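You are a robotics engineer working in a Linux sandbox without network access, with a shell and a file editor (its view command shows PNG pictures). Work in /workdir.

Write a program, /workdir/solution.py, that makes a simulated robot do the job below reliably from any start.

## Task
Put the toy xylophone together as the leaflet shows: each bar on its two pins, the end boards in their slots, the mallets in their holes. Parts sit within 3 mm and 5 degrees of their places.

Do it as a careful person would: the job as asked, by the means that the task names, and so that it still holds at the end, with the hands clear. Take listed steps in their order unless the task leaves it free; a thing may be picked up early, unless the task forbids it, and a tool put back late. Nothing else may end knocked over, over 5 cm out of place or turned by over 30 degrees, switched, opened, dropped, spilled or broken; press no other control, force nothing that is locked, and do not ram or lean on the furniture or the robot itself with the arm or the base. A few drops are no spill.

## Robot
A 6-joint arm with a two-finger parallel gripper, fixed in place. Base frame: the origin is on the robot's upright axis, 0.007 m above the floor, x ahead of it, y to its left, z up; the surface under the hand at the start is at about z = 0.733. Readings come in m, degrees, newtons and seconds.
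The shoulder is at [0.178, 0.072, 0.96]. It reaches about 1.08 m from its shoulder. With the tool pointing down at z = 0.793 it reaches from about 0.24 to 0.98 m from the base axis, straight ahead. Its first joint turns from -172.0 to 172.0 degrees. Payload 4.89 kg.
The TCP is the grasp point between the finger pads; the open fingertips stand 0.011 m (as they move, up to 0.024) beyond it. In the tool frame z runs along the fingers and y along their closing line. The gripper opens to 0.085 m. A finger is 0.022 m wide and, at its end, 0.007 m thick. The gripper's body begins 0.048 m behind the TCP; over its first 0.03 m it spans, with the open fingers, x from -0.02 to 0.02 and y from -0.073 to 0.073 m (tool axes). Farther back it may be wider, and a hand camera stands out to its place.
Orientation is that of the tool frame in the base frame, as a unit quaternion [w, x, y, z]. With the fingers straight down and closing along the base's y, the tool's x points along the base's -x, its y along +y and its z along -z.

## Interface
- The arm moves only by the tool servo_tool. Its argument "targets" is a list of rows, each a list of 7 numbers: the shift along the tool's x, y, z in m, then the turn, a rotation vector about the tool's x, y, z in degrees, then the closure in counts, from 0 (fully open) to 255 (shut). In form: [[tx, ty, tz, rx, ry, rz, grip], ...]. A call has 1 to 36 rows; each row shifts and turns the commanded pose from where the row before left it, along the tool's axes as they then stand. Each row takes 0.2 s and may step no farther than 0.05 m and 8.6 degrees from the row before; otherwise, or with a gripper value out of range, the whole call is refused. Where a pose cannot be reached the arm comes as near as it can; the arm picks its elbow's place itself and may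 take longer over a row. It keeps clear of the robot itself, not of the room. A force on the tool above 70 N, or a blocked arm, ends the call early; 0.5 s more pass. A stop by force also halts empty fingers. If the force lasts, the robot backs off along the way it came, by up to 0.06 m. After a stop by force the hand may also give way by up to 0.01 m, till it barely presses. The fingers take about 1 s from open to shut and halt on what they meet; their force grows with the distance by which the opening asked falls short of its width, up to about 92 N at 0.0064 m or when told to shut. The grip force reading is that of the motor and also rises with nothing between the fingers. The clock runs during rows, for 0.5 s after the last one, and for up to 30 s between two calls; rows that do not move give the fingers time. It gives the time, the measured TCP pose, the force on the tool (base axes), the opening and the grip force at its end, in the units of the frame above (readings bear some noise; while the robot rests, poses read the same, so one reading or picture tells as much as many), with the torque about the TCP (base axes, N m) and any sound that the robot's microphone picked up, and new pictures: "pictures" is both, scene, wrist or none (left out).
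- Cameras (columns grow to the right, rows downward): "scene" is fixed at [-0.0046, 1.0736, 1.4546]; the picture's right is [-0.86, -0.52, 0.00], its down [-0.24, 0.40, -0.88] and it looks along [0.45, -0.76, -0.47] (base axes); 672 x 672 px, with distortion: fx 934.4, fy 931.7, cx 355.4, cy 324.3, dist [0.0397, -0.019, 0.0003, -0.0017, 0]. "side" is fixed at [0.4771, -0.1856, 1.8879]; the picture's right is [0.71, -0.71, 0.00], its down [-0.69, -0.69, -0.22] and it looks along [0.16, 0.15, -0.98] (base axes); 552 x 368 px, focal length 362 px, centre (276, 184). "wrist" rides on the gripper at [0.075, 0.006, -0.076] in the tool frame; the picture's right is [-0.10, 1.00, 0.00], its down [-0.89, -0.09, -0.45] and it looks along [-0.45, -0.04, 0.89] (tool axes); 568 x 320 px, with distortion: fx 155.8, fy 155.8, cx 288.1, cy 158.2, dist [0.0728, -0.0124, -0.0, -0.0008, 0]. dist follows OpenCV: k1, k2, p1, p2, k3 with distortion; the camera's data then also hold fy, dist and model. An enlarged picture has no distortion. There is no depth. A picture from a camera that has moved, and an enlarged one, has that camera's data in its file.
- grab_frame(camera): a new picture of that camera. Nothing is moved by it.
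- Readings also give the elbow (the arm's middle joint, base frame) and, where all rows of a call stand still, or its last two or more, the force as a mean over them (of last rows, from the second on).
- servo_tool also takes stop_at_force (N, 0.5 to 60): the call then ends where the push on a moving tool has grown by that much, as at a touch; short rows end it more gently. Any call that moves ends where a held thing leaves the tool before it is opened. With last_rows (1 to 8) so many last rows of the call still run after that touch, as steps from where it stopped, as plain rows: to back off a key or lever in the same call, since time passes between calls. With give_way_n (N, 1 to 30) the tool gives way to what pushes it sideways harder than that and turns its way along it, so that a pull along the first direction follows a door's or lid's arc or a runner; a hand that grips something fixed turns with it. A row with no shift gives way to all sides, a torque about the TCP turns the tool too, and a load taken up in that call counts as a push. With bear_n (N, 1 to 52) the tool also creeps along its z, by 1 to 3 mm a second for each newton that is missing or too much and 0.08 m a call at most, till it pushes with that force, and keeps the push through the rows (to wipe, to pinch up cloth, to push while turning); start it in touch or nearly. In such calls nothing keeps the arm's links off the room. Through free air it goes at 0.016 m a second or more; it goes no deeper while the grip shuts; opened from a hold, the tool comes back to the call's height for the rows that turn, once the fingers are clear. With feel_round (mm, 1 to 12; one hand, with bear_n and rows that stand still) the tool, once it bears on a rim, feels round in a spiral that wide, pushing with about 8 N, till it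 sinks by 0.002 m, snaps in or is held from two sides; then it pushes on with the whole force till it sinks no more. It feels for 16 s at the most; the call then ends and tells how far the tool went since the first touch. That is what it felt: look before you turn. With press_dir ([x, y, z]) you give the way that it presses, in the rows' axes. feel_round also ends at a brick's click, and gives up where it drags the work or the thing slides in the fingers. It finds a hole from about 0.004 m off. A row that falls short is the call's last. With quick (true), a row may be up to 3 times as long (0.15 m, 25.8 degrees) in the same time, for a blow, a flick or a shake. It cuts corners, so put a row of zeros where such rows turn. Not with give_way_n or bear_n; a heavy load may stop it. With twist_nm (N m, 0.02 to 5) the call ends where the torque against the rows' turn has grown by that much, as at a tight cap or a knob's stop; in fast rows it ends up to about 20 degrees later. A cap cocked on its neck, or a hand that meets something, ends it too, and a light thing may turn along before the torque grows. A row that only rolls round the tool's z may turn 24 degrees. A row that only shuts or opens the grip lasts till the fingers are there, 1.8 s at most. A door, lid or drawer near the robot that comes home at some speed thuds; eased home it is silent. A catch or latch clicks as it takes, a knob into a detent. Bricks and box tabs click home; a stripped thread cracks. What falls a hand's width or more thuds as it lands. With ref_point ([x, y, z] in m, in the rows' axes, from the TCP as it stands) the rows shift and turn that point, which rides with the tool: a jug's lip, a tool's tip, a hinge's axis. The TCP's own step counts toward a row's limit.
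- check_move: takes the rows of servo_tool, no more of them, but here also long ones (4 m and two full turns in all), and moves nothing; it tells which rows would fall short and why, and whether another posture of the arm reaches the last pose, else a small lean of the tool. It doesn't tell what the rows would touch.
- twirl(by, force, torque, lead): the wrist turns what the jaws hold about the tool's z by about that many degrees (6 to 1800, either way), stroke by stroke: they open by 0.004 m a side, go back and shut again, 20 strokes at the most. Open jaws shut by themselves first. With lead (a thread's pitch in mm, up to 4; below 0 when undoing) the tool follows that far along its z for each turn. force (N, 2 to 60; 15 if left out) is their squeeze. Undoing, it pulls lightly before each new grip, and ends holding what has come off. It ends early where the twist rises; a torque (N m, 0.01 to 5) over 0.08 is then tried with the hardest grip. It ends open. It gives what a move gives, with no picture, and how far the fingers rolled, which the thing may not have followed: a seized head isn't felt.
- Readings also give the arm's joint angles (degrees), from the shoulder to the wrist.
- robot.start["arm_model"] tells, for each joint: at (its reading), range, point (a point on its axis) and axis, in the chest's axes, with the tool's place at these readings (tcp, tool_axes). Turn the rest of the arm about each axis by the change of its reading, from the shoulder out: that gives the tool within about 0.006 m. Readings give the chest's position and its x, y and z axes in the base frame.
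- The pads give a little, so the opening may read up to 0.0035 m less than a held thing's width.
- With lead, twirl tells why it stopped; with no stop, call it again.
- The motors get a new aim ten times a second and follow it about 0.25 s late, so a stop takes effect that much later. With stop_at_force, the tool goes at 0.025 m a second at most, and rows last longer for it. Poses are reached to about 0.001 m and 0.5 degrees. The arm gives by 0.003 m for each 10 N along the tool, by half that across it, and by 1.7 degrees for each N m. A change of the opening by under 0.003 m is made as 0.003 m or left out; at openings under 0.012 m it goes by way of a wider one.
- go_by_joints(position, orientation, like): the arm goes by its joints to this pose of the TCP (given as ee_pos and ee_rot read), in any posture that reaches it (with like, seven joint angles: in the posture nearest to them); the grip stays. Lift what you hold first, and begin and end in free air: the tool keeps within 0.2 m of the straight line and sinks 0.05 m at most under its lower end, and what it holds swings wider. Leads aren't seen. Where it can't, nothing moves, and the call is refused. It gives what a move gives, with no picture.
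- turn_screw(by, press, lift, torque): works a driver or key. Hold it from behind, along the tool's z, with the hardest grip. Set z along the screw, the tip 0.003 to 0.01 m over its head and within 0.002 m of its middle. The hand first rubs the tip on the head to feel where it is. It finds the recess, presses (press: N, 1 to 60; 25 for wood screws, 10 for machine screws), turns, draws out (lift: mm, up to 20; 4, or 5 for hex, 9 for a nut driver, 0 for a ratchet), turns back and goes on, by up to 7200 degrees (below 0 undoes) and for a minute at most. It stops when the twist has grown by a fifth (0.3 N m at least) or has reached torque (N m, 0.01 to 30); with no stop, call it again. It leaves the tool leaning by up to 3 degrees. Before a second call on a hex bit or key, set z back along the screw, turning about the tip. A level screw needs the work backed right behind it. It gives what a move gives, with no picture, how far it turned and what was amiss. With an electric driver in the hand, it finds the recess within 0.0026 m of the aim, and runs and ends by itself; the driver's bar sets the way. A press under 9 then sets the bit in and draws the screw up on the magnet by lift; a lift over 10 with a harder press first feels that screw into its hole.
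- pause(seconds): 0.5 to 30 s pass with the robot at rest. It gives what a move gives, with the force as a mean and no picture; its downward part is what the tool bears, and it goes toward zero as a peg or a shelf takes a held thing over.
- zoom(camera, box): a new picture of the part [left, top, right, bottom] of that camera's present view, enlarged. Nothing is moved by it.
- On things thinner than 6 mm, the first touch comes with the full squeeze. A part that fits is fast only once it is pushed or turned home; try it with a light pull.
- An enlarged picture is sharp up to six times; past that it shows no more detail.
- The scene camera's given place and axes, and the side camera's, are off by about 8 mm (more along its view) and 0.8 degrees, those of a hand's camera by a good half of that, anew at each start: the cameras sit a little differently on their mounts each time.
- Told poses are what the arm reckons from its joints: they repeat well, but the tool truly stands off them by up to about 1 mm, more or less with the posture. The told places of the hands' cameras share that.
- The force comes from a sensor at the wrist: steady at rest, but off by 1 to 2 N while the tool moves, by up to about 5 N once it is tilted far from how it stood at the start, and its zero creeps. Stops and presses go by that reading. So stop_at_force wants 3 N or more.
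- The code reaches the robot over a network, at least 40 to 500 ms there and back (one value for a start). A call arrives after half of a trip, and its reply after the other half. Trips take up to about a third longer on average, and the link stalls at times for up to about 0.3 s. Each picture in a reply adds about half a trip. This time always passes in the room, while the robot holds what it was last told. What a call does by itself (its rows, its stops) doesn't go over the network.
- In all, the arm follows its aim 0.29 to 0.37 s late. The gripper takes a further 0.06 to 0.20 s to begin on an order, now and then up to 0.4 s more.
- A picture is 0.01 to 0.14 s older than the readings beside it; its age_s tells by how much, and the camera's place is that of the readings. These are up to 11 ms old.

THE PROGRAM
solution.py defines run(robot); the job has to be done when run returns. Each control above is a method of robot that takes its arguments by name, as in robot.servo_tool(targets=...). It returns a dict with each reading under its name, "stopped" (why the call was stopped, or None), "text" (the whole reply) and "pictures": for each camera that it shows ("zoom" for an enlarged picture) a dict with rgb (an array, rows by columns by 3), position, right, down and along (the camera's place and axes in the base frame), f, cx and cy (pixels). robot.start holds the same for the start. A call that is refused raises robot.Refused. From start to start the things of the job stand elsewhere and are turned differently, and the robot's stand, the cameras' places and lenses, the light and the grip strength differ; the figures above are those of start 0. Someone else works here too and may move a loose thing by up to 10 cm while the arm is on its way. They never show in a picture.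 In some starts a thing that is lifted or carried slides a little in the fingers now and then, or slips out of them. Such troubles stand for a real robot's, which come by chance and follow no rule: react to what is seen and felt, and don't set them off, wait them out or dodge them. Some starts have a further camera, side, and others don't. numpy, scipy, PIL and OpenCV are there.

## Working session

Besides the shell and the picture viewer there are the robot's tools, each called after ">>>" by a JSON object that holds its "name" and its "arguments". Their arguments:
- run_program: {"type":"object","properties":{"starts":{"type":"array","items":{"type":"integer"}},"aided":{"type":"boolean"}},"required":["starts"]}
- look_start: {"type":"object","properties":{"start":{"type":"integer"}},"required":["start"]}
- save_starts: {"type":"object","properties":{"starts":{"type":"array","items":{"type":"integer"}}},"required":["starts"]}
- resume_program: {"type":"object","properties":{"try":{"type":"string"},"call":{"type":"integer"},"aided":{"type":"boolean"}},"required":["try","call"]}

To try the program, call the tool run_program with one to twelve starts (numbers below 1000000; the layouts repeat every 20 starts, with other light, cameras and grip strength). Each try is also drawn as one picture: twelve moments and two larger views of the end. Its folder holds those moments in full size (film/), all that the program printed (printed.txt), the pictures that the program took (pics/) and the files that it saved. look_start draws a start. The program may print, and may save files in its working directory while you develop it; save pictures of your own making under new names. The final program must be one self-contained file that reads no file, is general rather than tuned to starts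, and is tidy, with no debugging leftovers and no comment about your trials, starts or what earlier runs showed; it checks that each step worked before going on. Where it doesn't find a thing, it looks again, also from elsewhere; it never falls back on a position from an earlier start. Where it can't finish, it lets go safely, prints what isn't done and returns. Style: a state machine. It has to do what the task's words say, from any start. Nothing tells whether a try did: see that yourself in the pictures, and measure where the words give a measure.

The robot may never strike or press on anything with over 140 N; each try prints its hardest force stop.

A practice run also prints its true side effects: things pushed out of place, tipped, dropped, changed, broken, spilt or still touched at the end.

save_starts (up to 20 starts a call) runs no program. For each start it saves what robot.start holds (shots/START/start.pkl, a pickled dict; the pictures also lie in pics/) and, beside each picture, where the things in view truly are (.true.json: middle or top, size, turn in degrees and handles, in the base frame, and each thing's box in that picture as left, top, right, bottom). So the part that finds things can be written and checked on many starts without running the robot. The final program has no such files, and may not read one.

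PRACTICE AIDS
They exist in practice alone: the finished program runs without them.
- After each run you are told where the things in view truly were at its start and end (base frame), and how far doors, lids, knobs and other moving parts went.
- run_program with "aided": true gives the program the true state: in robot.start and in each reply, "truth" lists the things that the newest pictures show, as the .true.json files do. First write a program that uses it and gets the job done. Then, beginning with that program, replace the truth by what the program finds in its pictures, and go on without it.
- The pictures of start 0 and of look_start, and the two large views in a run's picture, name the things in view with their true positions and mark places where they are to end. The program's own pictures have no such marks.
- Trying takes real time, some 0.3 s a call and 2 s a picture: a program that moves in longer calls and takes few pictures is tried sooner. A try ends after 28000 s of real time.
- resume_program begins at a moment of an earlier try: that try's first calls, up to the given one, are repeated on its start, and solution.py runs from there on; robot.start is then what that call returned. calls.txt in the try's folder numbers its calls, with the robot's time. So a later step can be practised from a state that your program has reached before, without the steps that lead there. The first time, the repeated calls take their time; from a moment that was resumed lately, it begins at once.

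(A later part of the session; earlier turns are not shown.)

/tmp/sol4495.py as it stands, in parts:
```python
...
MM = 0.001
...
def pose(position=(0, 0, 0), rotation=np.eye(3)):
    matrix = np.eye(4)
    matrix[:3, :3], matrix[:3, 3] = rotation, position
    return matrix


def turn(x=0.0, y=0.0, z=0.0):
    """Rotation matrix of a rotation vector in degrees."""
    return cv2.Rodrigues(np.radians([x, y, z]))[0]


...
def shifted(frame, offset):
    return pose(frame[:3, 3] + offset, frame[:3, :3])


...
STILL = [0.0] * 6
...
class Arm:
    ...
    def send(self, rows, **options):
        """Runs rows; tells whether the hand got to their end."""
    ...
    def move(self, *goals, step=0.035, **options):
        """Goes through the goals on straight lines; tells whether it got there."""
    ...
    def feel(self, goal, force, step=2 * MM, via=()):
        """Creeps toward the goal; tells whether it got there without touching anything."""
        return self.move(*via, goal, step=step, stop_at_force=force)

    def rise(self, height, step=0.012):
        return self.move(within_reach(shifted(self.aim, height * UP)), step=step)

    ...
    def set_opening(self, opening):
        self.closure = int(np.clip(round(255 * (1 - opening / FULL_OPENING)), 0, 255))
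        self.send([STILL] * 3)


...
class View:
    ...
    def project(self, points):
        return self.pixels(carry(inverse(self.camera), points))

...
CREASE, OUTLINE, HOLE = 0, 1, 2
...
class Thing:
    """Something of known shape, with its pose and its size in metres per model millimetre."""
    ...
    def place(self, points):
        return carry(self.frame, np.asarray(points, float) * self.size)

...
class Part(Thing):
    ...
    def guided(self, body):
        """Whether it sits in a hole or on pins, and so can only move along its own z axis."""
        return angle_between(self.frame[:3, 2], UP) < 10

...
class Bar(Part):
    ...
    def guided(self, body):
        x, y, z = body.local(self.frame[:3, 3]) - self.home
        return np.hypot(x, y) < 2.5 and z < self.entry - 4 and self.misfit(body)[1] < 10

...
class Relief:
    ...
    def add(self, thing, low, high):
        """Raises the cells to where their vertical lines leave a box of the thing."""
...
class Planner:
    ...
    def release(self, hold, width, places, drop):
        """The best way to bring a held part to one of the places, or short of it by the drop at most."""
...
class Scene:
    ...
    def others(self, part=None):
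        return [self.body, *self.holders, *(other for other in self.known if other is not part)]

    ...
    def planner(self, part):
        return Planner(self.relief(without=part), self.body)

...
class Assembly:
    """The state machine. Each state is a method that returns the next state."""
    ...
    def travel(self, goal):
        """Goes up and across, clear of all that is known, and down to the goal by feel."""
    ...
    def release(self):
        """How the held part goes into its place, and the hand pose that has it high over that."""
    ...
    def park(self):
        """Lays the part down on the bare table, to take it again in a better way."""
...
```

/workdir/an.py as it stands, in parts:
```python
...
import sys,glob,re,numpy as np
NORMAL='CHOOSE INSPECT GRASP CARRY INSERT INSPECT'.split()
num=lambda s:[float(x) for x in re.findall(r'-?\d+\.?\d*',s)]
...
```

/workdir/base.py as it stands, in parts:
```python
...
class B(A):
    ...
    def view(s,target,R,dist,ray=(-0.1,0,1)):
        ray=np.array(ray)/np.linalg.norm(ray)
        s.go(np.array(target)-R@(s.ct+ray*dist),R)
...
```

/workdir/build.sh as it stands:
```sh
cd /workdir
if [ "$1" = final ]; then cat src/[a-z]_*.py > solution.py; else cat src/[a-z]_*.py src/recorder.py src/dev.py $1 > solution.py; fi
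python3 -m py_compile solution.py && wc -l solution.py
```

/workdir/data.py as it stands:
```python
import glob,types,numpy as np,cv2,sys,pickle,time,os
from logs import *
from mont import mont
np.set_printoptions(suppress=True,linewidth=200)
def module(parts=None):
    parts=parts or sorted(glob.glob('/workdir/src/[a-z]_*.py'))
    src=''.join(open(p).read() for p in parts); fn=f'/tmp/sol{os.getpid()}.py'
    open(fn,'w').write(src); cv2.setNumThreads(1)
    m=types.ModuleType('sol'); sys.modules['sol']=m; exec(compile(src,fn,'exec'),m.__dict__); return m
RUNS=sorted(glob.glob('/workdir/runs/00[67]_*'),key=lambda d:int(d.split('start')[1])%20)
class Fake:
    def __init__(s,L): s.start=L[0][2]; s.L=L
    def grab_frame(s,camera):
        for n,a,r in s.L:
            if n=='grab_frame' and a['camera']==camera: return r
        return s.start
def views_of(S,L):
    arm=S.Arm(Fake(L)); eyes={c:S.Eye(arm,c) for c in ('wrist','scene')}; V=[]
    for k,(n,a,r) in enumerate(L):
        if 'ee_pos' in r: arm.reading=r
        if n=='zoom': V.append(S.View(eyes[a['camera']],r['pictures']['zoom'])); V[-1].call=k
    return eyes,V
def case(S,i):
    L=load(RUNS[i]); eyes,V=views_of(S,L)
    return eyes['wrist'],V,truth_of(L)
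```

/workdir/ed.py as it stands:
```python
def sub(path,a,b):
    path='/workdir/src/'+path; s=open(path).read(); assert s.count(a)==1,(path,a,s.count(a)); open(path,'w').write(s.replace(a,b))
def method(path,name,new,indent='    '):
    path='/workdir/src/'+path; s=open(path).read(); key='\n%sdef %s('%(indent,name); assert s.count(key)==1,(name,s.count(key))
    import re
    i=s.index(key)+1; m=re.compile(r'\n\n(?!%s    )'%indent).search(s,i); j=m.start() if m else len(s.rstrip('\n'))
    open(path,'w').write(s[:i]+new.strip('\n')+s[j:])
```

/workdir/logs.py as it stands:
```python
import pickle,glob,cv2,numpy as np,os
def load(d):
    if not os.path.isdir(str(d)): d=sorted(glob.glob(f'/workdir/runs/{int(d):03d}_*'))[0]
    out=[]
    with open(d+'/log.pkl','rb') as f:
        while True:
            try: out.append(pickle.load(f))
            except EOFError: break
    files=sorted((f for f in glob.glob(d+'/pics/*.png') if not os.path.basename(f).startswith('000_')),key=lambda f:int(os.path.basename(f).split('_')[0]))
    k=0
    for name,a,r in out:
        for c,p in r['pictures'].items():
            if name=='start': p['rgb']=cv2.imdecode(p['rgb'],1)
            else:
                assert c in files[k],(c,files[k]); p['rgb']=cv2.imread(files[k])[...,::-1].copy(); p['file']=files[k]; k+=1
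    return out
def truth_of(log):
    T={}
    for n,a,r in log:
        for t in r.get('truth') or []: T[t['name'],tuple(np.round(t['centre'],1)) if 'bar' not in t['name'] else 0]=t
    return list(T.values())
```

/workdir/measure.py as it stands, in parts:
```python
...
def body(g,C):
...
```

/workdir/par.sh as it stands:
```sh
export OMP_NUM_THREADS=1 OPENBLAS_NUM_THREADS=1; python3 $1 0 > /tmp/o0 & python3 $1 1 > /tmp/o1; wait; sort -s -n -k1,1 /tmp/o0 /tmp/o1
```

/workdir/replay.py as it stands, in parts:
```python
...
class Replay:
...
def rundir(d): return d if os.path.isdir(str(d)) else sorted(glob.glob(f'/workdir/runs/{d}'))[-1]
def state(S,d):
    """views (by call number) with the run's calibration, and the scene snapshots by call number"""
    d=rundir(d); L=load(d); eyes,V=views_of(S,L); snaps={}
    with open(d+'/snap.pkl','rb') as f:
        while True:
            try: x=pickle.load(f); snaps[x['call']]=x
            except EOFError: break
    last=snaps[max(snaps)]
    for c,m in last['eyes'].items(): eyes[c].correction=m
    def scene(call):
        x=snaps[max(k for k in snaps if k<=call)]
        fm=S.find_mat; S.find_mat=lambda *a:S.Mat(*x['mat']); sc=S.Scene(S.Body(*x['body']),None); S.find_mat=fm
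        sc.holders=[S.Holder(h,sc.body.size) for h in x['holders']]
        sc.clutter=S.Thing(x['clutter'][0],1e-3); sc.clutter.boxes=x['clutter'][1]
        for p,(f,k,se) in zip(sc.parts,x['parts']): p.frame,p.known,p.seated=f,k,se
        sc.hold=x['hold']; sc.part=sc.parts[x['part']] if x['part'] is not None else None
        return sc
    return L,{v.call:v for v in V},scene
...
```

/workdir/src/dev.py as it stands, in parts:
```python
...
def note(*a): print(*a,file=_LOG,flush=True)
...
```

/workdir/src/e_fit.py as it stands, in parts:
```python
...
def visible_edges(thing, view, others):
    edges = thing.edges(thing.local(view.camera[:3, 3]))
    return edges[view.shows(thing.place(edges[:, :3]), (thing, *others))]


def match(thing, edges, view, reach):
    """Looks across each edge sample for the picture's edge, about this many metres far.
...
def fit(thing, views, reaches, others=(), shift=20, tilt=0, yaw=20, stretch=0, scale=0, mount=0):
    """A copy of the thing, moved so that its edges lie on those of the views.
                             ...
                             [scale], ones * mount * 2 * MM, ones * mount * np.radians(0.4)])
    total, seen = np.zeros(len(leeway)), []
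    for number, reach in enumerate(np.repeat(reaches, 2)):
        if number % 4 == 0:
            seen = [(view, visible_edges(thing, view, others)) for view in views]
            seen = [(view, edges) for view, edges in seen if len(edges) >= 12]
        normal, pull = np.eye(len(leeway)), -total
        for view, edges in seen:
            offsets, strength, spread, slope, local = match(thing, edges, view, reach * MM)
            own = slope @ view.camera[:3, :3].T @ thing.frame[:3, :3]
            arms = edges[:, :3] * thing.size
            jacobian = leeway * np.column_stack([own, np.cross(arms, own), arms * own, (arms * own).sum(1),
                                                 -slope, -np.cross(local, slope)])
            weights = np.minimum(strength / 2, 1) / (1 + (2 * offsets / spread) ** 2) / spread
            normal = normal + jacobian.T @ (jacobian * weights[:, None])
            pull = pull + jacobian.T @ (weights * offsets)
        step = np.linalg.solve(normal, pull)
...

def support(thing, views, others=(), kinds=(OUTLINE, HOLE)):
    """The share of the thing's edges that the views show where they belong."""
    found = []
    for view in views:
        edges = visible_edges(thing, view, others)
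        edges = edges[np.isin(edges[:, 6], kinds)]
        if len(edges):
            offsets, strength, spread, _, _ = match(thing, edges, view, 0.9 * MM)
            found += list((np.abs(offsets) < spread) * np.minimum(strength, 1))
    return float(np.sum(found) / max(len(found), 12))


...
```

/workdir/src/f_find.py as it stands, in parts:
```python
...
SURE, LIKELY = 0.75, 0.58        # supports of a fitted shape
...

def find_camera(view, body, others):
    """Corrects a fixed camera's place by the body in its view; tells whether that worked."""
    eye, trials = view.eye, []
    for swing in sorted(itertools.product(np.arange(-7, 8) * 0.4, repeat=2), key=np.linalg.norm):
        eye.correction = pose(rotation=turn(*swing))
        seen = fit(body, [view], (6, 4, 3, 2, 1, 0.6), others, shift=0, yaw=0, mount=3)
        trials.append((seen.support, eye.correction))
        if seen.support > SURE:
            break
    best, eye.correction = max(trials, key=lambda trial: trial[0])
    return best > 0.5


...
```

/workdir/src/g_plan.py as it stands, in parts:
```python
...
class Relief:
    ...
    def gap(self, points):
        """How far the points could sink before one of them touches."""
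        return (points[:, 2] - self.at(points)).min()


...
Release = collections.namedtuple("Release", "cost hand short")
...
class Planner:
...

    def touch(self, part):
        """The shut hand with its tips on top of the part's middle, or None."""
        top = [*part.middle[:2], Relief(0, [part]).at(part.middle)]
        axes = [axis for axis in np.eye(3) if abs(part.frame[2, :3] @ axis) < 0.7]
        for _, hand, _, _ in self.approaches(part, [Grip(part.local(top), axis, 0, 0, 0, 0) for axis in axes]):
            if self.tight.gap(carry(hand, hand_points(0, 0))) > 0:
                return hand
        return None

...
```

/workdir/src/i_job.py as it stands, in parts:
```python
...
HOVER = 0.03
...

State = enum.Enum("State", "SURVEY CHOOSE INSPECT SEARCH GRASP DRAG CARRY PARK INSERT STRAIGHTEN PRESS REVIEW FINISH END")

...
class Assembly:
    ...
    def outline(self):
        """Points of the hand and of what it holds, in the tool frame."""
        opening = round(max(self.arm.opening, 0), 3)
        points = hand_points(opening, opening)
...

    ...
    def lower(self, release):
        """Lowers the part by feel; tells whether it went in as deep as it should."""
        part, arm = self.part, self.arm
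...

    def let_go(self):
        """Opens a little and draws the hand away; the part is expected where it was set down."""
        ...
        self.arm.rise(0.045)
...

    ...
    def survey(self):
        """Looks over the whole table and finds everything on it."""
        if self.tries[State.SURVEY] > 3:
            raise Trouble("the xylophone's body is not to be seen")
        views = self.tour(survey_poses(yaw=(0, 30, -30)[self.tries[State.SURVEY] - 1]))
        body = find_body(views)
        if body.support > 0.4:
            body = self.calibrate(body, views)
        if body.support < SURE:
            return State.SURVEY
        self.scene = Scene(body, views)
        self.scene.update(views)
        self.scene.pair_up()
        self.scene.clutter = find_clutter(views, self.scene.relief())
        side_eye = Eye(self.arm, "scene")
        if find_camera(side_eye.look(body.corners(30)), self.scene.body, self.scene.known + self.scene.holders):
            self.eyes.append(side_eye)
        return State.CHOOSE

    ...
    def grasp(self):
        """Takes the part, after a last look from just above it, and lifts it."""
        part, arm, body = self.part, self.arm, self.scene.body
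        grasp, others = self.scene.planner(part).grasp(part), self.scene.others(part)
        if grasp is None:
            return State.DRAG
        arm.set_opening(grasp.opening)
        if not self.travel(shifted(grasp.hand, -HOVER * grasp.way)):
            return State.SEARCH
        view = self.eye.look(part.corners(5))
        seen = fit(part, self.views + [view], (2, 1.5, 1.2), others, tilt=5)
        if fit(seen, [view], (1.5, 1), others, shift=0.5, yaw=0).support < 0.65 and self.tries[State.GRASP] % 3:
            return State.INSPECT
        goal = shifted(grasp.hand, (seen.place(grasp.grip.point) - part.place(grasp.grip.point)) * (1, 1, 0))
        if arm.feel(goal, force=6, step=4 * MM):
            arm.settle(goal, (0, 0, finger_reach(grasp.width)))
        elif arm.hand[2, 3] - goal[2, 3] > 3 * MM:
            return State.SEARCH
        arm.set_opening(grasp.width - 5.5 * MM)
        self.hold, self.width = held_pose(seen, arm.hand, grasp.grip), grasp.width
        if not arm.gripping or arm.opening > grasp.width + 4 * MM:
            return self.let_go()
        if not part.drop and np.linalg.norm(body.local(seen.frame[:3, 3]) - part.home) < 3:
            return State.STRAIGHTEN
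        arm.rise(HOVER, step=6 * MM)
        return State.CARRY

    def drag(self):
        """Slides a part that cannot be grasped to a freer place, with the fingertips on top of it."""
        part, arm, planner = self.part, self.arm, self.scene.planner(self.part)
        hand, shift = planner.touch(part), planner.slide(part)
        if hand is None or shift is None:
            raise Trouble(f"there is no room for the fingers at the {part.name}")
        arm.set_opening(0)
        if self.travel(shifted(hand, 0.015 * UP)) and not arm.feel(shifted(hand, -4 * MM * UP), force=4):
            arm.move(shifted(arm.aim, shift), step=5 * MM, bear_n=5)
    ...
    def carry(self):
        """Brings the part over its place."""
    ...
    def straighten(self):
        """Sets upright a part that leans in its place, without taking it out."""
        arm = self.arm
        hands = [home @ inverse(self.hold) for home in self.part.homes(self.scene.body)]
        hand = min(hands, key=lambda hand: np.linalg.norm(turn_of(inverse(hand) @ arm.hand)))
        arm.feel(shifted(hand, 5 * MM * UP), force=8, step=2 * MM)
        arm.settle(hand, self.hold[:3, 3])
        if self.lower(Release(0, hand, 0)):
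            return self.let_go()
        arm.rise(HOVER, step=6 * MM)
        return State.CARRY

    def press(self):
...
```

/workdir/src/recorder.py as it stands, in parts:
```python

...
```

View /workdir/v/a.png

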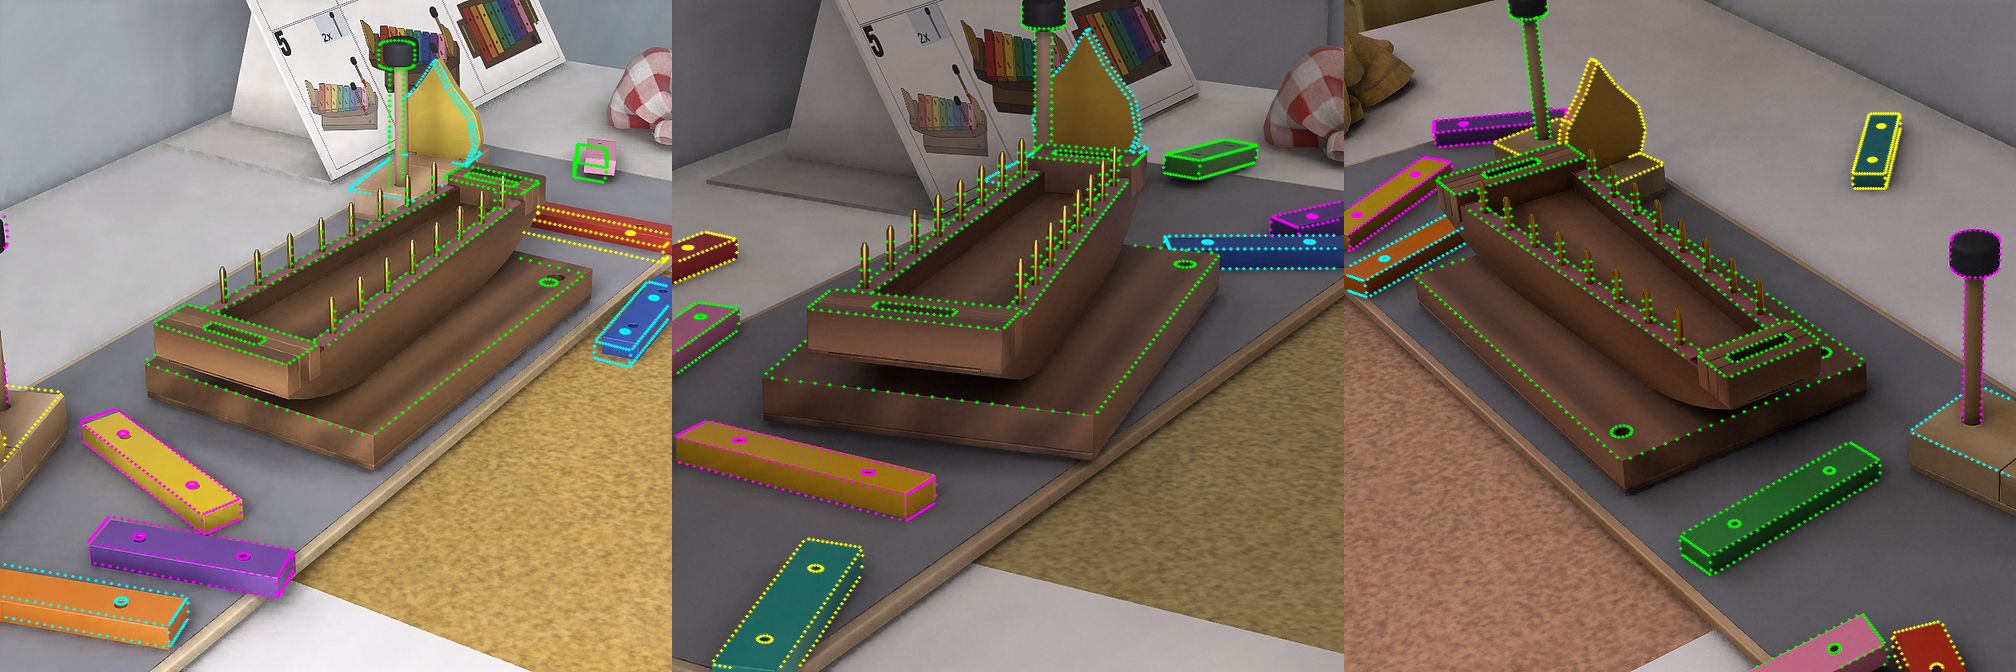

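```bash
cd /workdir && cat > /tmp/e.py <<'E'
from ed import *
method('f_find.py','find_camera','''
def find_camera(view, things):
    """Corrects a fixed camera's place by the things in its view, the body first; tells whether that worked."""
    eye, trials, group = view.eye, [], Thing(np.eye(4), MM)
    for thing in things:
        edges = visible_edges(thing, view, things)
        placed = np.hstack([thing.place(edges[:, :3]) / MM, edges[:, 3:6] @ thing.frame[:3, :3].T, edges[:, 6:]])
        group.level_edges = np.vstack([group.level_edges, placed[::2]])
    for swing in itertools.product(np.arange(-30, 31) * 0.1, repeat=2):
        eye.correction = pose(rotation=turn(*swing))
        trials.append((support(group, [view], reach=1.5), eye.correction))
    for _, eye.correction in sorted(trials, key=lambda trial: -trial[0])[:12]:
        seen = fit(group, [view], (6, 4, 3, 2, 1), shift=0, yaw=0, mount=3)
        trials.append((seen.support, eye.correction))
    best, eye.correction = max(trials[-12:], key=lambda trial: trial[0])
    global DBG; DBG=[t[0] for t in trials[-12:]]
    return min(best, fit(things[0], [view], (1, 0.6), things, shift=0, yaw=0, mount=1).support) > SURE
''','')
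sub('e_fit.py','def support(thing, views, others=(), kinds=(OUTLINE, HOLE)):','def support(thing, views, others=(), reach=0.9):')
sub('e_fit.py','edges = edges[np.isin(edges[:, 6], kinds)]','edges = edges[edges[:, 6] != CREASE]')
sub('e_fit.py','match(thing, edges, view, 0.9 * MM)','match(thing, edges, view, reach * MM)')
sub('e_fit.py','''"""The share of the thing's edges that the views show where they belong."""''','''"""The share of the thing's edges that the views show within the reach (mm) of where they belong."""''')
sub('i_job.py','self.scene.body, self.scene.known + self.scene.holders):','self.scene.others()):')
E
PYTHONPATH=. python3 /tmp/e.py; grep -n "kinds" src/*.py
cat > t27.py <<'E'
from replay import *
S=module()
runs=sorted(glob.glob('runs/009_*')+glob.glob('runs/010_*')+glob.glob('runs/012_*'),key=lambda d:int(d.split('start')[1]))
rng=np.random.default_rng(int(sys.argv[1]))
for run in runs[int(sys.argv[1])::2]:
    L,V,sc=state(S,run)
    v=[v for v in V.values() if v.eye.name=='scene'][0]; s=sc(v.call); out=[]
    P=s.body.place([(x,y,z) for x in (-143,143) for y in (-66,66) for z in (24,150)])
    old=v.project(P)
    for k in range(3):
        v.eye.correction=np.eye(4); t=time.time()
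        ok=S.find_camera(v,s.others())
        if k==0: true=v.camera; ref=v.project(P); out.append('old %.1f'%(np.abs(old-ref).max()/v.focal*1300))
        out.append('%s n%d g%.2f b%.2f e%.1f %.0fs'%('ok' if ok else 'BAD',sum(np.array(S.DBG)>max(S.DBG)-.03),max(S.DBG),S.support(s.body,[v],s.others()),np.abs(v.project(P)-ref).max()/v.focal*1300,time.time()-t))
        v.told=true@S.pose(rng.normal(size=3)*[.008,.008,.013],S.turn(*rng.normal(size=3)*.7))
    print(run.split('start')[1],' | '.join(out),flush=True)
E
time bash par.sh t27.py
```

```text
0 old 0.3 | ok n10 g0.92 b0.91 e0.0 12s | ok n11 g0.92 b0.92 e0.1 12s | ok n10 g0.92 b0.91 e0.1 12s
1 old 0.2 | ok n12 g0.91 b0.96 e0.0 11s | ok n12 g0.92 b0.97 e0.1 11s | ok n12 g0.91 b0.97 e0.0 12s
2 old 0.4 | ok n10 g0.96 b0.96 e0.0 13s | ok n10 g0.95 b0.96 e0.0 12s | ok n10 g0.96 b0.96 e0.1 12s
3 old 0.0 | ok n10 g0.95 b0.98 e0.0 14s | ok n11 g0.96 b0.98 e0.1 12s | ok n11 g0.95 b0.98 e0.0 13s
4 old 0.7 | ok n12 g0.96 b0.95 e0.0 13s | ok n8 g0.97 b0.95 e0.1 13s | ok n12 g0.96 b0.95 e0.1 13s
5 old 0.1 | ok n10 g0.96 b0.98 e0.0 11s | ok n8 g0.95 b0.98 e0.0 11s | ok n9 g0.96 b0.98 e0.0 12s
6 old 0.1 | ok n11 g0.92 b0.85 e0.0 15s | ok n12 g0.92 b0.86 e0.0 14s | ok n7 g0.92 b0.86 e0.0 15s
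7 old 0.3 | ok n10 g0.96 b0.98 e0.0 10s | ok n11 g0.96 b0.98 e0.1 10s | ok n9 g0.96 b0.98 e0.1 10s
8 old 0.8 | ok n11 g0.95 b0.97 e0.0 11s | ok n11 g0.95 b0.97 e0.1 11s | ok n11 g0.96 b0.97 e0.2 11s
9 old 0.4 | ok n12 g0.90 b0.81 e0.0 14s | ok n10 g0.92 b0.82 e0.3 14s | ok n12 g0.90 b0.80 e0.1 13s
10 old 0.4 | ok n12 g0.98 b0.99 e0.0 14s | ok n10 g0.97 b0.99 e0.0 14s | ok n11 g0.97 b0.99 e0.1 13s
11 old 0.1 | ok n11 g0.94 b0.92 e0.0 13s | ok n10 g0.95 b0.91 e0.1 13s | ok n12 g0.94 b0.91 e0.0 13s
12 old 1.8 | ok n7 g0.92 b0.92 e0.0 11s | ok n4 g0.92 b0.92 e0.1 11s | ok n5 g0.92 b0.92 e0.2 11s
13 old 1.6 | ok n12 g0.94 b0.97 e0.0 11s | ok n12 g0.94 b0.97 e0.3 11s | ok n12 g0.93 b0.97 e0.1 11s
14 old 0.3 | ok n11 g0.92 b0.96 e0.0 14s | ok n11 g0.92 b0.96 e0.0 12s | ok n12 g0.94 b0.96 e0.1 12s
15 old 0.1 | ok n9 g0.94 b0.91 e0.0 12s | ok n8 g0.94 b0.91 e0.1 11s | ok n11 g0.96 b0.91 e0.1 10s
16 old 0.1 | ok n11 g0.98 b0.98 e0.0 13s | ok n9 g0.98 b0.98 e0.0 13s | ok n10 g0.98 b0.98 e0.0 15s
17 old 0.9 | ok n12 g0.96 b0.99 e0.0 10s | ok n12 g0.97 b0.99 e0.0 11s | ok n11 g0.97 b0.99 e0.0 10s
19 old 0.0 | ok n12 g0.97 b0.93 e0.0 14s | ok n12 g0.96 b0.93 e0.0 16s | ok n12 g0.96 b0.93 e0.0 71spar.sh: line 2:  4520 Killed                     python3 $1 0 > /tmp/o0

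real	7m18.767s
user	12m18.541s
sys	0m31.824s
```

```bash
cd /workdir && cat > /tmp/e.py <<'E'
from ed import *
method('f_find.py','find_camera','''
def find_camera(view, things):
    """Corrects a fixed camera's place by the things in its view, most of all by the first one.

    Tells whether that worked.
    """
    eye, group, swings, trials = view.eye, Thing(np.eye(4), MM), [], []
    for thing in things:
        edges = visible_edges(thing, view, things)[::2]
        placed = [thing.place(edges[:, :3]) / MM, edges[:, 3:6] @ thing.frame[:3, :3].T, edges[:, 6:]]
        group.level_edges = np.vstack([group.level_edges, np.hstack(placed)])
    for swing in itertools.product(np.arange(-3, 3, 0.15), repeat=2):
        eye.correction = pose(rotation=turn(*swing))
        swings.append((support(group, [view], reach=2), eye.correction))
    for _, eye.correction in sorted(swings, key=lambda swing: -swing[0])[:12]:
        seen = fit(group, [view], (6, 4, 3, 2, 1), shift=0, yaw=0, mount=3)
        trials.append((seen.support, eye.correction))
    best, eye.correction = max(trials, key=lambda trial: trial[0])
    fit(things[0], [view], (1, 0.6), things, shift=0, yaw=0, mount=1)
    return best > SURE
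''','')
E
PYTHONPATH=. python3 /tmp/e.py
python3 - <<'E'
import re
s=open('/workdir/logs.py').read()
s=s.replace("def load(d):","def load(d,upto=600,first=0):").replace("        while True:\n            try: out.append","        while len(out)<=upto:\n            try: out.append")
open('/workdir/logs.py','w').write(s)
s=open('/workdir/replay.py').read()
s=s.replace("def state(S,d):","def state(S,d,upto=600):").replace("L=load(d);","L=load(d,upto);")
open('/workdir/replay.py','w').write(s)
s=open('/workdir/t27.py').read()
s=s.replace("state(S,run)","state(S,run,70)").replace("n%d g%.2f ","").replace("sum(np.array(S.DBG)>max(S.DBG)-.03),max(S.DBG),","")
open('/workdir/t27.py','w').write(s)
E
time bash par.sh t27.py | cut -c1-100
```

```text
0 old 0.3 | ok b0.91 e0.0 6s | ok b0.92 e0.1 6s | ok b0.91 e0.1 6s
1 old 0.2 | ok b0.96 e0.0 6s | ok b0.97 e0.1 6s | ok b0.97 e0.2 6s
2 old 0.4 | ok b0.96 e0.0 6s | ok b0.96 e0.0 6s | ok b0.96 e0.1 6s
3 old 0.0 | ok b0.98 e0.0 7s | ok b0.98 e0.1 6s | ok b0.98 e0.0 6s
4 old 0.7 | ok b0.95 e0.0 6s | ok b0.95 e0.1 7s | ok b0.95 e0.1 6s
5 old 0.1 | ok b0.98 e0.0 6s | ok b0.98 e0.0 6s | ok b0.98 e0.0 6s
6 old 0.1 | ok b0.85 e0.0 7s | ok b0.86 e0.0 7s | ok b0.86 e0.0 7s
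7 old 0.3 | ok b0.98 e0.0 5s | ok b0.98 e0.1 5s | ok b0.98 e0.1 5s
8 old 0.8 | ok b0.97 e0.0 5s | ok b0.97 e0.1 6s | ok b0.97 e0.2 6s
9 old 0.4 | ok b0.81 e0.0 6s | ok b0.80 e0.1 7s | ok b0.80 e0.1 7s
10 old 0.4 | ok b0.99 e0.0 7s | ok b0.99 e0.0 7s | ok b0.99 e0.1 7s
11 old 0.1 | ok b0.92 e0.0 7s | ok b0.91 e0.1 6s | ok b0.91 e0.0 7s
12 old 1.8 | ok b0.92 e0.0 5s | ok b0.92 e0.1 5s | ok b0.92 e0.4 5s
13 old 1.5 | ok b0.96 e0.0 5s | ok b0.97 e0.4 5s | ok b0.97 e0.2 5s
14 old 0.3 | ok b0.96 e0.0 7s | ok b0.96 e0.0 6s | ok b0.96 e0.1 7s
15 old 0.1 | ok b0.91 e0.0 5s | ok b0.91 e0.1 6s | ok b0.91 e0.1 5s
16 old 0.1 | ok b0.98 e0.0 7s | ok b0.98 e0.0 8s | ok b0.98 e0.0 8s
17 old 0.9 | ok b1.00 e0.0 6s | ok b0.99 e0.1 6s | ok b0.99 e0.0 6s
18 old 5.8 | ok b0.95 e0.0 8s | ok b0.94 e0.1 7s | ok b0.94 e0.1 7s
19 old 0.0 | ok b0.93 e0.0 9s | ok b0.93 e0.0 8s | ok b0.93 e0.0 8s
real	3m19.788s
user	6m22.815s
sys	0m0.593s
```

```bash
cd /workdir && awk '/call 305 /{f=1} /call 334 /{f=1} f{print; n++} n>75{exit}' runs/012_start13/dev.txt | cut -c1-150 | grep -v "release\|CHOOSE\|CARRY"
```

```text
== INSPECT end board call 334 t=671 real=777
  track end board True [ 0.  -0.8 -0.4] [-0.7  0.   0.1] sup 0.98 misfit 202.5 6.8 tilt 0.1
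== GRASP end board call 338 t=680 real=785
  grasp c0.5 (0, 0, 72) ang[-5.6 -0.  -0.1] op13
  settle [0.4 0.1 0.3]
== INSERT end board call 348 t=704 real=805
  hold [ 1.4 -0.1 -1.1] [ 0.  -0.7  0.7] ['1.00', '0.98'] open 8.3/8.5
  body True [ 0.1 -2.1  0. ] [0.  0.  0.3] sup 0.82
  settle [-0.4  0.  -0.7]
  TOUCH 5 [ 0.3 -0.2  4.9] [0.1, 0.3, 1.6] stopped in row 17: the force on the tool changed by as much 
== INSPECT end board call 354 t=714 real=816
  body True [0.1 1.5 0. ] [ 0.   0.  -0.5] sup 0.74
  track end board True [-0.7  0.1  0.1] [ 0.  -0.2 -0.5] sup 0.87 misfit 0.8 0.2 tilt 0.2
== INSPECT mallet call 359 t=720 real=823
  track mallet True [-0.8 -0.1  0.3] [ 0.2  0.3 -8.3] sup 0.88 misfit 414.9 0.1 tilt 0.1
== GRASP mallet call 363 t=728 real=831
  grasp c0.1 (0, 0, 122) ang[20.3  0.  -0.1] op13
  settle [-0.2  0.3  1. ]
== INSERT mallet call 372 t=750 real=850
  hold [ 3.1 -3.7 -1.3] [-2.3  1.4  0.1] ['0.88', '0.77'] open 27.1/27.6
  body True [-0.3  0.4  0. ] [ 0.  0. -0.] sup 0.82
  settle [ 0.4 -0.3  0.5]
  TOUCH 5 [0.9 0.2 5.3] [0.4, 0.0, 0.6] stopped in row 15: the force on the tool changed by as much 
== INSPECT mallet call 382 t=770 real=875
  body True [0.2 0.  0. ] [ 0.   0.  -0.1] sup 0.76
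  track mallet True [-0.2 -0.6  0.2] [ 0.2 -0.2  2.1] sup 0.84 misfit 1.4 0.3 tilt 0.3
== INSPECT mallet call 387 t=776 real=882
  track mallet True [-1.   0.9  0. ] [0.4 0.5 3.7] sup 0.85 misfit 212.0 0.0 tilt 0.0
== GRASP mallet call 391 t=784 real=888
  grasp c0.0 (0, 0, 122) ang[-20.9  -0.   -0. ] op13
  settle [-0.3 -0.3  0.3]
== INSERT mallet call 401 t=805 real=908
  hold [-0.3  0.7 -0.9] [ 0.  -0.3  0. ] ['0.96', '0.98'] open 27.7/27.6
  body True [-0.2 -0.1  0. ] [0.  0.  0.1] sup 0.78
  settle [-0.1 -0.4 -0.2]
  TOUCH 5 [ 0.9 -0.1  4.3] [0.8, 0.5, 0.7] stopped in row 17: the force on the tool changed by as much 
== INSPECT mallet call 408 t=818 real=923
  body True [ 0.3 -0.   0. ] [ 0.  0. -0.] sup 0.77
  track mallet True [ 0.4 -0.2 -0.3] [ 0.6  1.2 14.8] sup 0.93 misfit 3.7 1.3 tilt 1.3
== GRASP mallet call 413 t=825 real=930
  grasp c0.1 (0, 0, 122) ang[-14.2   0.1   0.2] op13
  settle [0.  0.5 0.4]
== STRAIGHTEN mallet call 421 t=838 real=940
  settle [ 0.3 -0.4 -4.5]
  TOUCH 5 [-0.1  0.3  4.1] [0.3, -0.2, 0.8] stopped in row 5: the force on the tool changed by as much a
== INSPECT mallet call 426 t=847 real=951
  body True [0. 0. 0.] [ 0.  0. -0.] sup 0.72
  track mallet True [ 1.1 -0.9  0. ] [-5.8 -2.7  7.9] sup 0.95 misfit 14.1 6.4 tilt 6.4
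== GRASP mallet call 431 t=853 real=958
  grasp c0.4 (0, 0, 122) ang[-21.1   0.4   1. ] op13
  settle [ 0.1 -0.1  0.4]
== STRAIGHTEN mallet call 438 t=865 real=967
  settle [-0.4  0.4 -4.8]
  TOUCH 5 [ 0.2 -0.7  4.4] [0.3, 0.3, 1.4] stopped in row 6: the force on the tool changed by as much a
== INSPECT mallet call 443 t=874 real=977
  body True [-0.1 -0.   0. ] [ 0.  0. -0.] sup 0.74
  track mallet True [ 0.6  0.5 -0. ] [ 0.3 -2.1  9.7] sup 0.95 misfit 4.5 2.2 tilt 2.2
== GRASP mallet call 448 t=880 real=984
  grasp c0.2 (0, 0, 122) ang[-19.3  -0.7  -2. ] op13
  settle [ 0.1 -0.3 -0. ]
== STRAIGHTEN mallet call 454 t=890 real=992
  settle [-0.2  0.2 -5.2]
  TOUCH 5 [-0.3 -0.2  4.9] [0.7, 0.3, 0.6] stopped in row 6: the force on the tool changed by as much a
== INSPECT mallet call 458 t=897 real=999
```

```bash
cd /workdir && cat > /tmp/e.py <<'E'
from ed import *
sub('g_plan.py','''    def touch(self, part):''','''    def way_out(self, points):
        """The shortest level shift that takes the points from under whatever overhangs them."""
        shifts = [length * turn(z=yaw)[:, 0] for length in np.arange(0, 0.06, 0.004) for yaw in range(0, 360, 30)]
        return next((shift for shift in shifts if self.roomy.gap(points + shift) > 0), np.zeros(3))

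    def touch(self, part):''')
sub('i_job.py','''        grasp, others = self.scene.planner(part).grasp(part), self.scene.others(part)
''','''        planner, others = self.scene.planner(part), self.scene.others(part)
        grasp = planner.grasp(part)
''')
sub('i_job.py','''            return State.STRAIGHTEN
        arm.rise(HOVER, step=6 * MM)
        return State.CARRY
''','''            return State.STRAIGHTEN
        return State.LIFT

    def lift(self):
        """Raises the part off its rest, and draws it aside from what overhangs it."""
        part, arm = self.part, self.arm
        arm.rise(HOVER if part.guided(self.scene.body) else HOVER / 2, step=6 * MM)
        shift = self.scene.planner(part).way_out(carry(arm.aim, self.outline()))
        if shift.any() and arm.gripping:
            arm.feel(shifted(arm.aim, shift), force=6, step=5 * MM)
        return State.CARRY
''')
sub('i_job.py','''        planner, others = self.scene.planner(part), self.scene.others(part)
        grasp = planner.grasp(part)
''','''        grasp, others = self.scene.planner(part).grasp(part), self.scene.others(part)
''')
sub('i_job.py','"""Takes the part, after a last look from just above it, and lifts it."""','"""Takes the part, after a last look from just above it."""')
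sub('i_job.py','''        if self.lower(Release(0, hand, 0)):
            return self.let_go()
        arm.rise(HOVER, step=6 * MM)
        return State.CARRY
''','''        return self.let_go() if self.lower(Release(0, hand, 0)) else State.LIFT
''')
sub('i_job.py','GRASP DRAG CARRY','GRASP DRAG LIFT CARRY')
E
PYTHONPATH=. python3 /tmp/e.py; bash build.sh; python3 an.py '009_*' 150 | grep -v "^ *[a-z ]* call [0-9]*  | touch5@[56]$" | cut -c1-190;  python3 an.py '010_*' 150 | grep -v "^ *[a-z ]* call [0-9]*  | touch5@[56]$"| cut -c1-190
```

```text
1561 solution.py
009_start0  515 t=1012 real=997
   yellow bar call 117  | hover0.68
   blue bar call 194 INSP,GRA,INSP,SEA,INSP,GRA,CAR,INSE,INSP | hover0.04; track blue F s0.03 m165.7/29.6; track mallet  s0.71 m161.9/0.5; find blue bar 0.99 [ 592.3 -168.3  750.5] tilt 2
   mallet call 359  | track mallet  s0.96 m2.2/0.3
   mallet call 385  | track mallet  s0.98 m2.1/0.4
   mallet call 411 REV | track mallet  s0.91 m2.7/1.2; track mallet  s0.81 m16.8/7.5
   mallet call 416 INSP | track mallet  s0.97 m2.1/0.4
   mallet call 421 INSP,GRA,INSP,GRA,INSP,GRA,CAR,INSE,INSP,SEA,INSP,SEA,INSP,SEA,INSP,GRA,DRA,GIV | track mallet  s0.59 m13.4/5.9; hover0.60; track mallet  s0.67 m12.9/5.6; hover0.52; track
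009_start1  1011 t=1917 real=1817
   yellow bar call 115  | hold [-0.  0. -4.] 0deg [0.88, 0.99]
   end board call 318 INSP,GRA,CAR,INSE,INSE,INSP | touch5@8; hold [ 0. -0. -5.] 0deg [0.91, 0.94]
   mallet call 354 INSP,GRA,CAR,INSE,INSP,GRA,CAR,INSE,INSE,INSE,INSE,INSP | hold [1. 1. 0.] 0deg [0.97, 0.38]; track mallet  s0.85 m3.0/1.2; hold [ 2. -0.  1.] 1deg [0.51, 0.91]; touch5@24;
   mallet call 428 INSP,GRA,CAR,INSE,INSP,GRA,CAR,INSE,INSP | touch5@5; track mallet  s0.91 m2.7/0.6; touch5@6; track mallet  s0.92 m2.4/0.3
   mallet call 483 REV | track mallet  s0.95 m2.5/0.5; track mallet  s0.86 m6.8/2.5
   mallet call 488 INSP | track mallet  s0.82 m2.1/0.5
   mallet call 493 REV | track mallet  s0.90 m2.5/0.2; track mallet  s0.89 m3.1/0.7
   mallet call 498 INSP,GRA,CAR,INSE,INSP,GRA,CAR,INSE,INSE,INSE,INSP | track mallet  s0.82 m4.7/1.6; touch5@5; track mallet  s0.76 m4.8/3.5; touch5@5; track mallet  s0.83 m2.4/1.6
   mallet call 570 INSP,GRA,INSP,GRA,CAR,INSE,INSE,INSP,SEA,INSP,SEA,INSP,SEA,INSP,SEA,INSP,SEA,INSP,SEA,INSP,SEA,INSP,SEA,INSP,S | track mallet  s0.89 m8.5/3.5; hover0.60; track mallet  s0.
009_start2  434 t=920 real=870
   mallet call 346  | bodyT 1.3 s0.69; touch5@5; bodyT 1.3 s0.74; track mallet  s0.92 m2.2/0.2
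   mallet call 373  | track mallet  s0.93 m2.3/0.3
   mallet call 399 REV | track purple  s0.86 m1.3/4.9; track mallet  s0.91 m1.9/0.4; track mallet  s0.84 m6.0/3.0
   purple bar call 404 INSP | 
   mallet call 409 INSP | track mallet  s0.94 m2.2/0.3
   mallet call 414 REV | track purple  s0.84 m1.3/4.9; track mallet  s0.92 m1.9/0.8; track mallet  s0.94 m2.9/1.4
   purple bar call 419 INSP | 
   mallet call 424 INSP | track mallet  s0.93 m2.2/0.3
   mallet call 429 REV,GIV | track purple  s0.85 m1.3/4.9; track mallet  s0.96 m5.9/2.2; track mallet  s0.95 m2.7/1.2
009_start3  444 t=837 real=803
   yellow bar call 119  | hold [-0.  0. -4.] 0deg [0.93, 1.0]
   green bar call 149  | track green  s0.91 m1.1/2.6
   purple bar call 241  | hold [ 0.  0. -0.] 1deg [0.72, 0.97]
   mallet call 349  | track mallet  s0.91 m2.3/0.9
   mallet call 377  | track mallet  s0.92 m1.9/0.2
   mallet call 404 REV | track green  s0.83 m1.6/9.7; track teal  s0.83 m0.7/3.4; track blue  s0.88 m1.1/3.0; track mallet  s0.91 m4.4/1.7
   green bar call 409 INSP | 
   mallet call 414 INSP | track mallet  s0.95 m2.2/0.6
   mallet call 419 REV | track green  s0.80 m1.9/10.9; track teal  s0.78 m1.1/6.0; track blue  s0.90 m1.2/6.4
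   green bar call 424 INSP | 
   teal bar call 429 INSP | 
   blue bar call 434 INSP | 
   blue bar call 439 REV,GIV | track green  s0.79 m2.0/11.5; track teal  s0.75 m0.9/2.8; track blue  s0.87 m1.1/2.9
010_start4  503 t=1107 real=1106
   teal bar call 178 INSP,GRA,INSP,GRA,CAR,SEA,INSP,GRA,CAR,INSE,INSP | hover0.35; SEND False stopped in row 8: the held thing left the tool; the commanded pose is now the; find teal bar 1.0
   purple bar call 271  | hold [-0.  1. -6.] 7deg [0.91, 0.99]
   pink bar call 299  | hold [ 0. -0. -3.] 1deg [0.96, 1.0]
   end board call 327  | hold [-0.  0.  0.] 1deg [0.74, 0.83]
   mallet call 381 INSP,GRA,CAR,INSE,INSP,GRA,CAR,INSE,INSP,GRA,CAR,INSE,INSP | track mallet  s0.88 m5.5/5.3; track mallet  s0.91 m6.1/5.8
   mallet call 453 INSP,GRA,CAR,INSE,INSE,INSE,INSP | 
010_start5  465 t=946 real=934
   green bar call 153 INSP,GRA,INSP,SEA,INSP,GRA,CAR,INSE,INSP | hover0.00; track green F s0.00 m262.1/8.7; find green bar 0.85 [ 713.8 -315.2  763.9] tilt 4
   mallet call 382 INSP,GRA,CAR,INSE,INSP,GRA,CAR,INSE,INSP | track mallet  s0.95 m4.6/5.2
010_start6  472 t=958 real=999
   yellow bar call 116 INSP,GRA,INSP,SEA,INSP,GRA,CAR,INSE,INSP | hover0.00; track yellow F s0.30 m256.1/31.8; find yellow bar 0.99 [561.8 127.1 765.3] tilt 3
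   purple bar call 257  | hold [ 0. -0. -3.] 3deg [0.97, 1.0]
   end board call 311 INSP,GRA,CAR,INSE,INSE,INSP | hold [ -0.   0. -21.] 2deg [0.93, 0.26]; touch5@9; hold [-0.  0. -5.] 3deg [0.88, 0.98]
   mallet call 412 INSP,GRA,CAR,INSE,INSE,INSE,INSE,INSE,INSP | hold [-1. -0.  0.] 1deg [0.41, 0.89]; touch5@22; hold [-0. -0.  0.] 0deg [0.45, 0.93]; touch5@22; hold [-0. -0.  0.] 0deg [0.4
010_start7  425 t=915 real=948
   orange bar call 87  | hold [ 0. -1.  1.] 1deg [1.0, 0.62]
   teal bar call 168  | hold [ 0.  0. -4.] 1deg [0.96, 0.97]
   end board call 309  | hold [ 1. -0. -7.] 1deg [0.92, 0.92]
   mallet call 369 INSP,GRA,CAR,INSE,INSP,SEA,INSP,SEA,INSP,GRA,DRA,FIN | track mallet F s0.42 m0.1/0.0; find mallet 0.70 [771.6 -20.  810.7] tilt 103; track mallet F s0.72 m123.9/76.9; find
010_start8  437 t=887 real=925
   mallet call 336 INSP,GRA,CAR,INSE,INSE,INSE,INSP | 
   mallet call 382 INSP,GRA,CAR,INSE,INSP,GRA,CAR,INSE,INSP | track mallet  s0.94 m2.6/1.9
010_start9  673 t=1405 real=1335
   call 1  |   camera True 0.12 [-2.4  2.3 -4.5] [-0.3  1.  -0.2]
   red bar call 61 INSP,GRA,INSP,SEA,INSP,GRA,INSP,GRA,CAR,INSE,INSE,INSP | track red  s0.73 m332.7/75.2; hover0.49; track red F s0.57 m332.7/75.2; track mallet  s0.67 m201.6/0.4; find red b
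   orange bar call 138 INSP,GRA,INSP,GRA,INSP,GRA,INSP,GRA,INSP,SEA,INSP,SEA,INSP,GRA,CAR,INSE,INSE,INSP | track orange  s0.62 m324.8/71.8; hover0.34; track orange  s0.62 m324.8/71.8; hover0
   yellow bar call 256 INSP,GRA,INSP,SEA,INSP,GRA,CAR,INSE,INSP | hover0.09; track yellow F s0.09 m172.1/13.4; find yellow bar 0.93 [748.1 252.5 759.9] tilt 1; track yellow  s0.63 m0.8/0.3
   green bar call 310 INSP,GRA,CAR,SEA,INSP,GRA,INSP,GRA,CAR,INSE,INSP | SEND False stopped in row 8: the held thing left the tool; the commanded pose is now the; find green bar 1.00 [ 870.6
   teal bar call 377  | track teal  s0.63 m374.6/86.3; hover0.69; track teal  s0.69 m0.7/1.2
   blue bar call 406  | track blue  s0.74 m200.9/20.9; hold [ 1. -1. -1.] 1deg [0.95, 0.69]; track blue  s0.64 m0.8/0.4
   purple bar call 436  | track purple  s0.71 m270.8/53.8; hover0.73; hold [ 1.  1. -4.] 0deg [0.78, 1.0]; track purple  s0.69 m0.8/0.5
   pink bar call 464 INSP,GRA,INSP,GRA,INSP,GRA,CAR,INSE,INSP | hover0.41; track pink  s0.65 m250.8/88.8; hover0.29; hover0.25; hold [ 1. -1. -1.] 1deg [0.7, 1.0]; track pink  s0.74 m0.8/0.6
   end board call 516  | track end  s0.72 m205.2/5.3; track end  s0.71 m1.0/0.6
   mallet call 568 INSP,GRA,CAR,INSE,INSE,INSE,INSP,GRA,CAR,INSE,INSP | track mallet  s0.83 m5.0/4.9
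   mallet call 630 INSP,GRA,CAR,INSE,INSE,INSP | hold [-1.  1. -4.] 0deg [0.97, 0.78]; bodyT 1.1 s0.63; track mallet  s0.78 m2.1/0.4
   mallet call 668 REV | bodyT 1.1 s0.58
010_start10  441 t=921 real=936
   pink bar call 268  | hold [-0.  0. -4.] 0deg [1.0, 1.0]
   mallet call 382 INSP,GRA,CAR,INSE,INSP,GRA,CAR,INSE,INSP | hold [-1. -0. -3.] 0deg [0.98, 0.91]; track mallet  s0.93 m3.2/3.0
010_start11  403 t=856 real=901
   red bar call 61  | track red  s0.72 m557.4/5.7; hold [ 1. -0. -8.] 9deg [0.98, 1.0]
   mallet call 393 REV |   review ['0.96', '0.98', '0.99', '0.85', '0.80', '0.88', '0.95', '0.93', '0.79', '0.91', '0.51', '0.92']
   mallet call 398 INSP | 
```

```bash
cd /workdir && cat > src/exp2.py <<'E'

_dropped=set(); _rng=None
_choose=Assembly.choose
def _choose2(s):
    for p in s.scene.parts[2:8]: p.seated=True
    if all(p.seated for p in s.scene.parts): s.reviewed=True; globals()['_over']=True
    return _choose(s)
Assembly.choose=_choose2
_carry=Assembly.carry
def _carry2(s):
    global _rng
    _rng=_rng or np.random.default_rng(int(abs(s.scene.body.frame[0,3])*1e3))
    if id(s.part) not in _dropped and s.arm.gripping:
        _dropped.add(id(s.part)); k=s.scene.parts.index(s.part)
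        if k in (8,10): s.arm.move(shifted(s.arm.aim,[*_rng.normal(size=2)*0.006,0.01]))
        else:
            _,hover=s.release()
            if hover is not None:
                share=1 if k==1 else _rng.uniform(0.3,1)
                s.travel(pose((*(s.arm.aim[:2,3]*(1-share)+share*hover[:2,3]),hover[2,3]+0.06),hover[:3,:3]))
        s.arm.set_opening(s.width+0.004); s.arm.send([STILL]*5); s.arm.set_opening(s.width-0.0055); note('  DROPPED')
    return _carry(s)
Assembly.carry=_carry2
_over=False
_finish=Assembly.finish
def _finish2(s):
    if _over or not s.scene: return _finish(s)
    if s.hold is not None: s.park()
    s.part.seated=s.part.known=True
    return State.CHOOSE
Assembly.finish=_finish2
E
sed -i "s/NORMAL='CHOOSE INSPECT GRASP CARRY/NORMAL='CHOOSE INSPECT GRASP LIFT CARRY/; s/v\[3\]>5)/v[3]>6.8)/" an.py; bash build.sh src/exp2.py
```

```text
1592 solution.py
```

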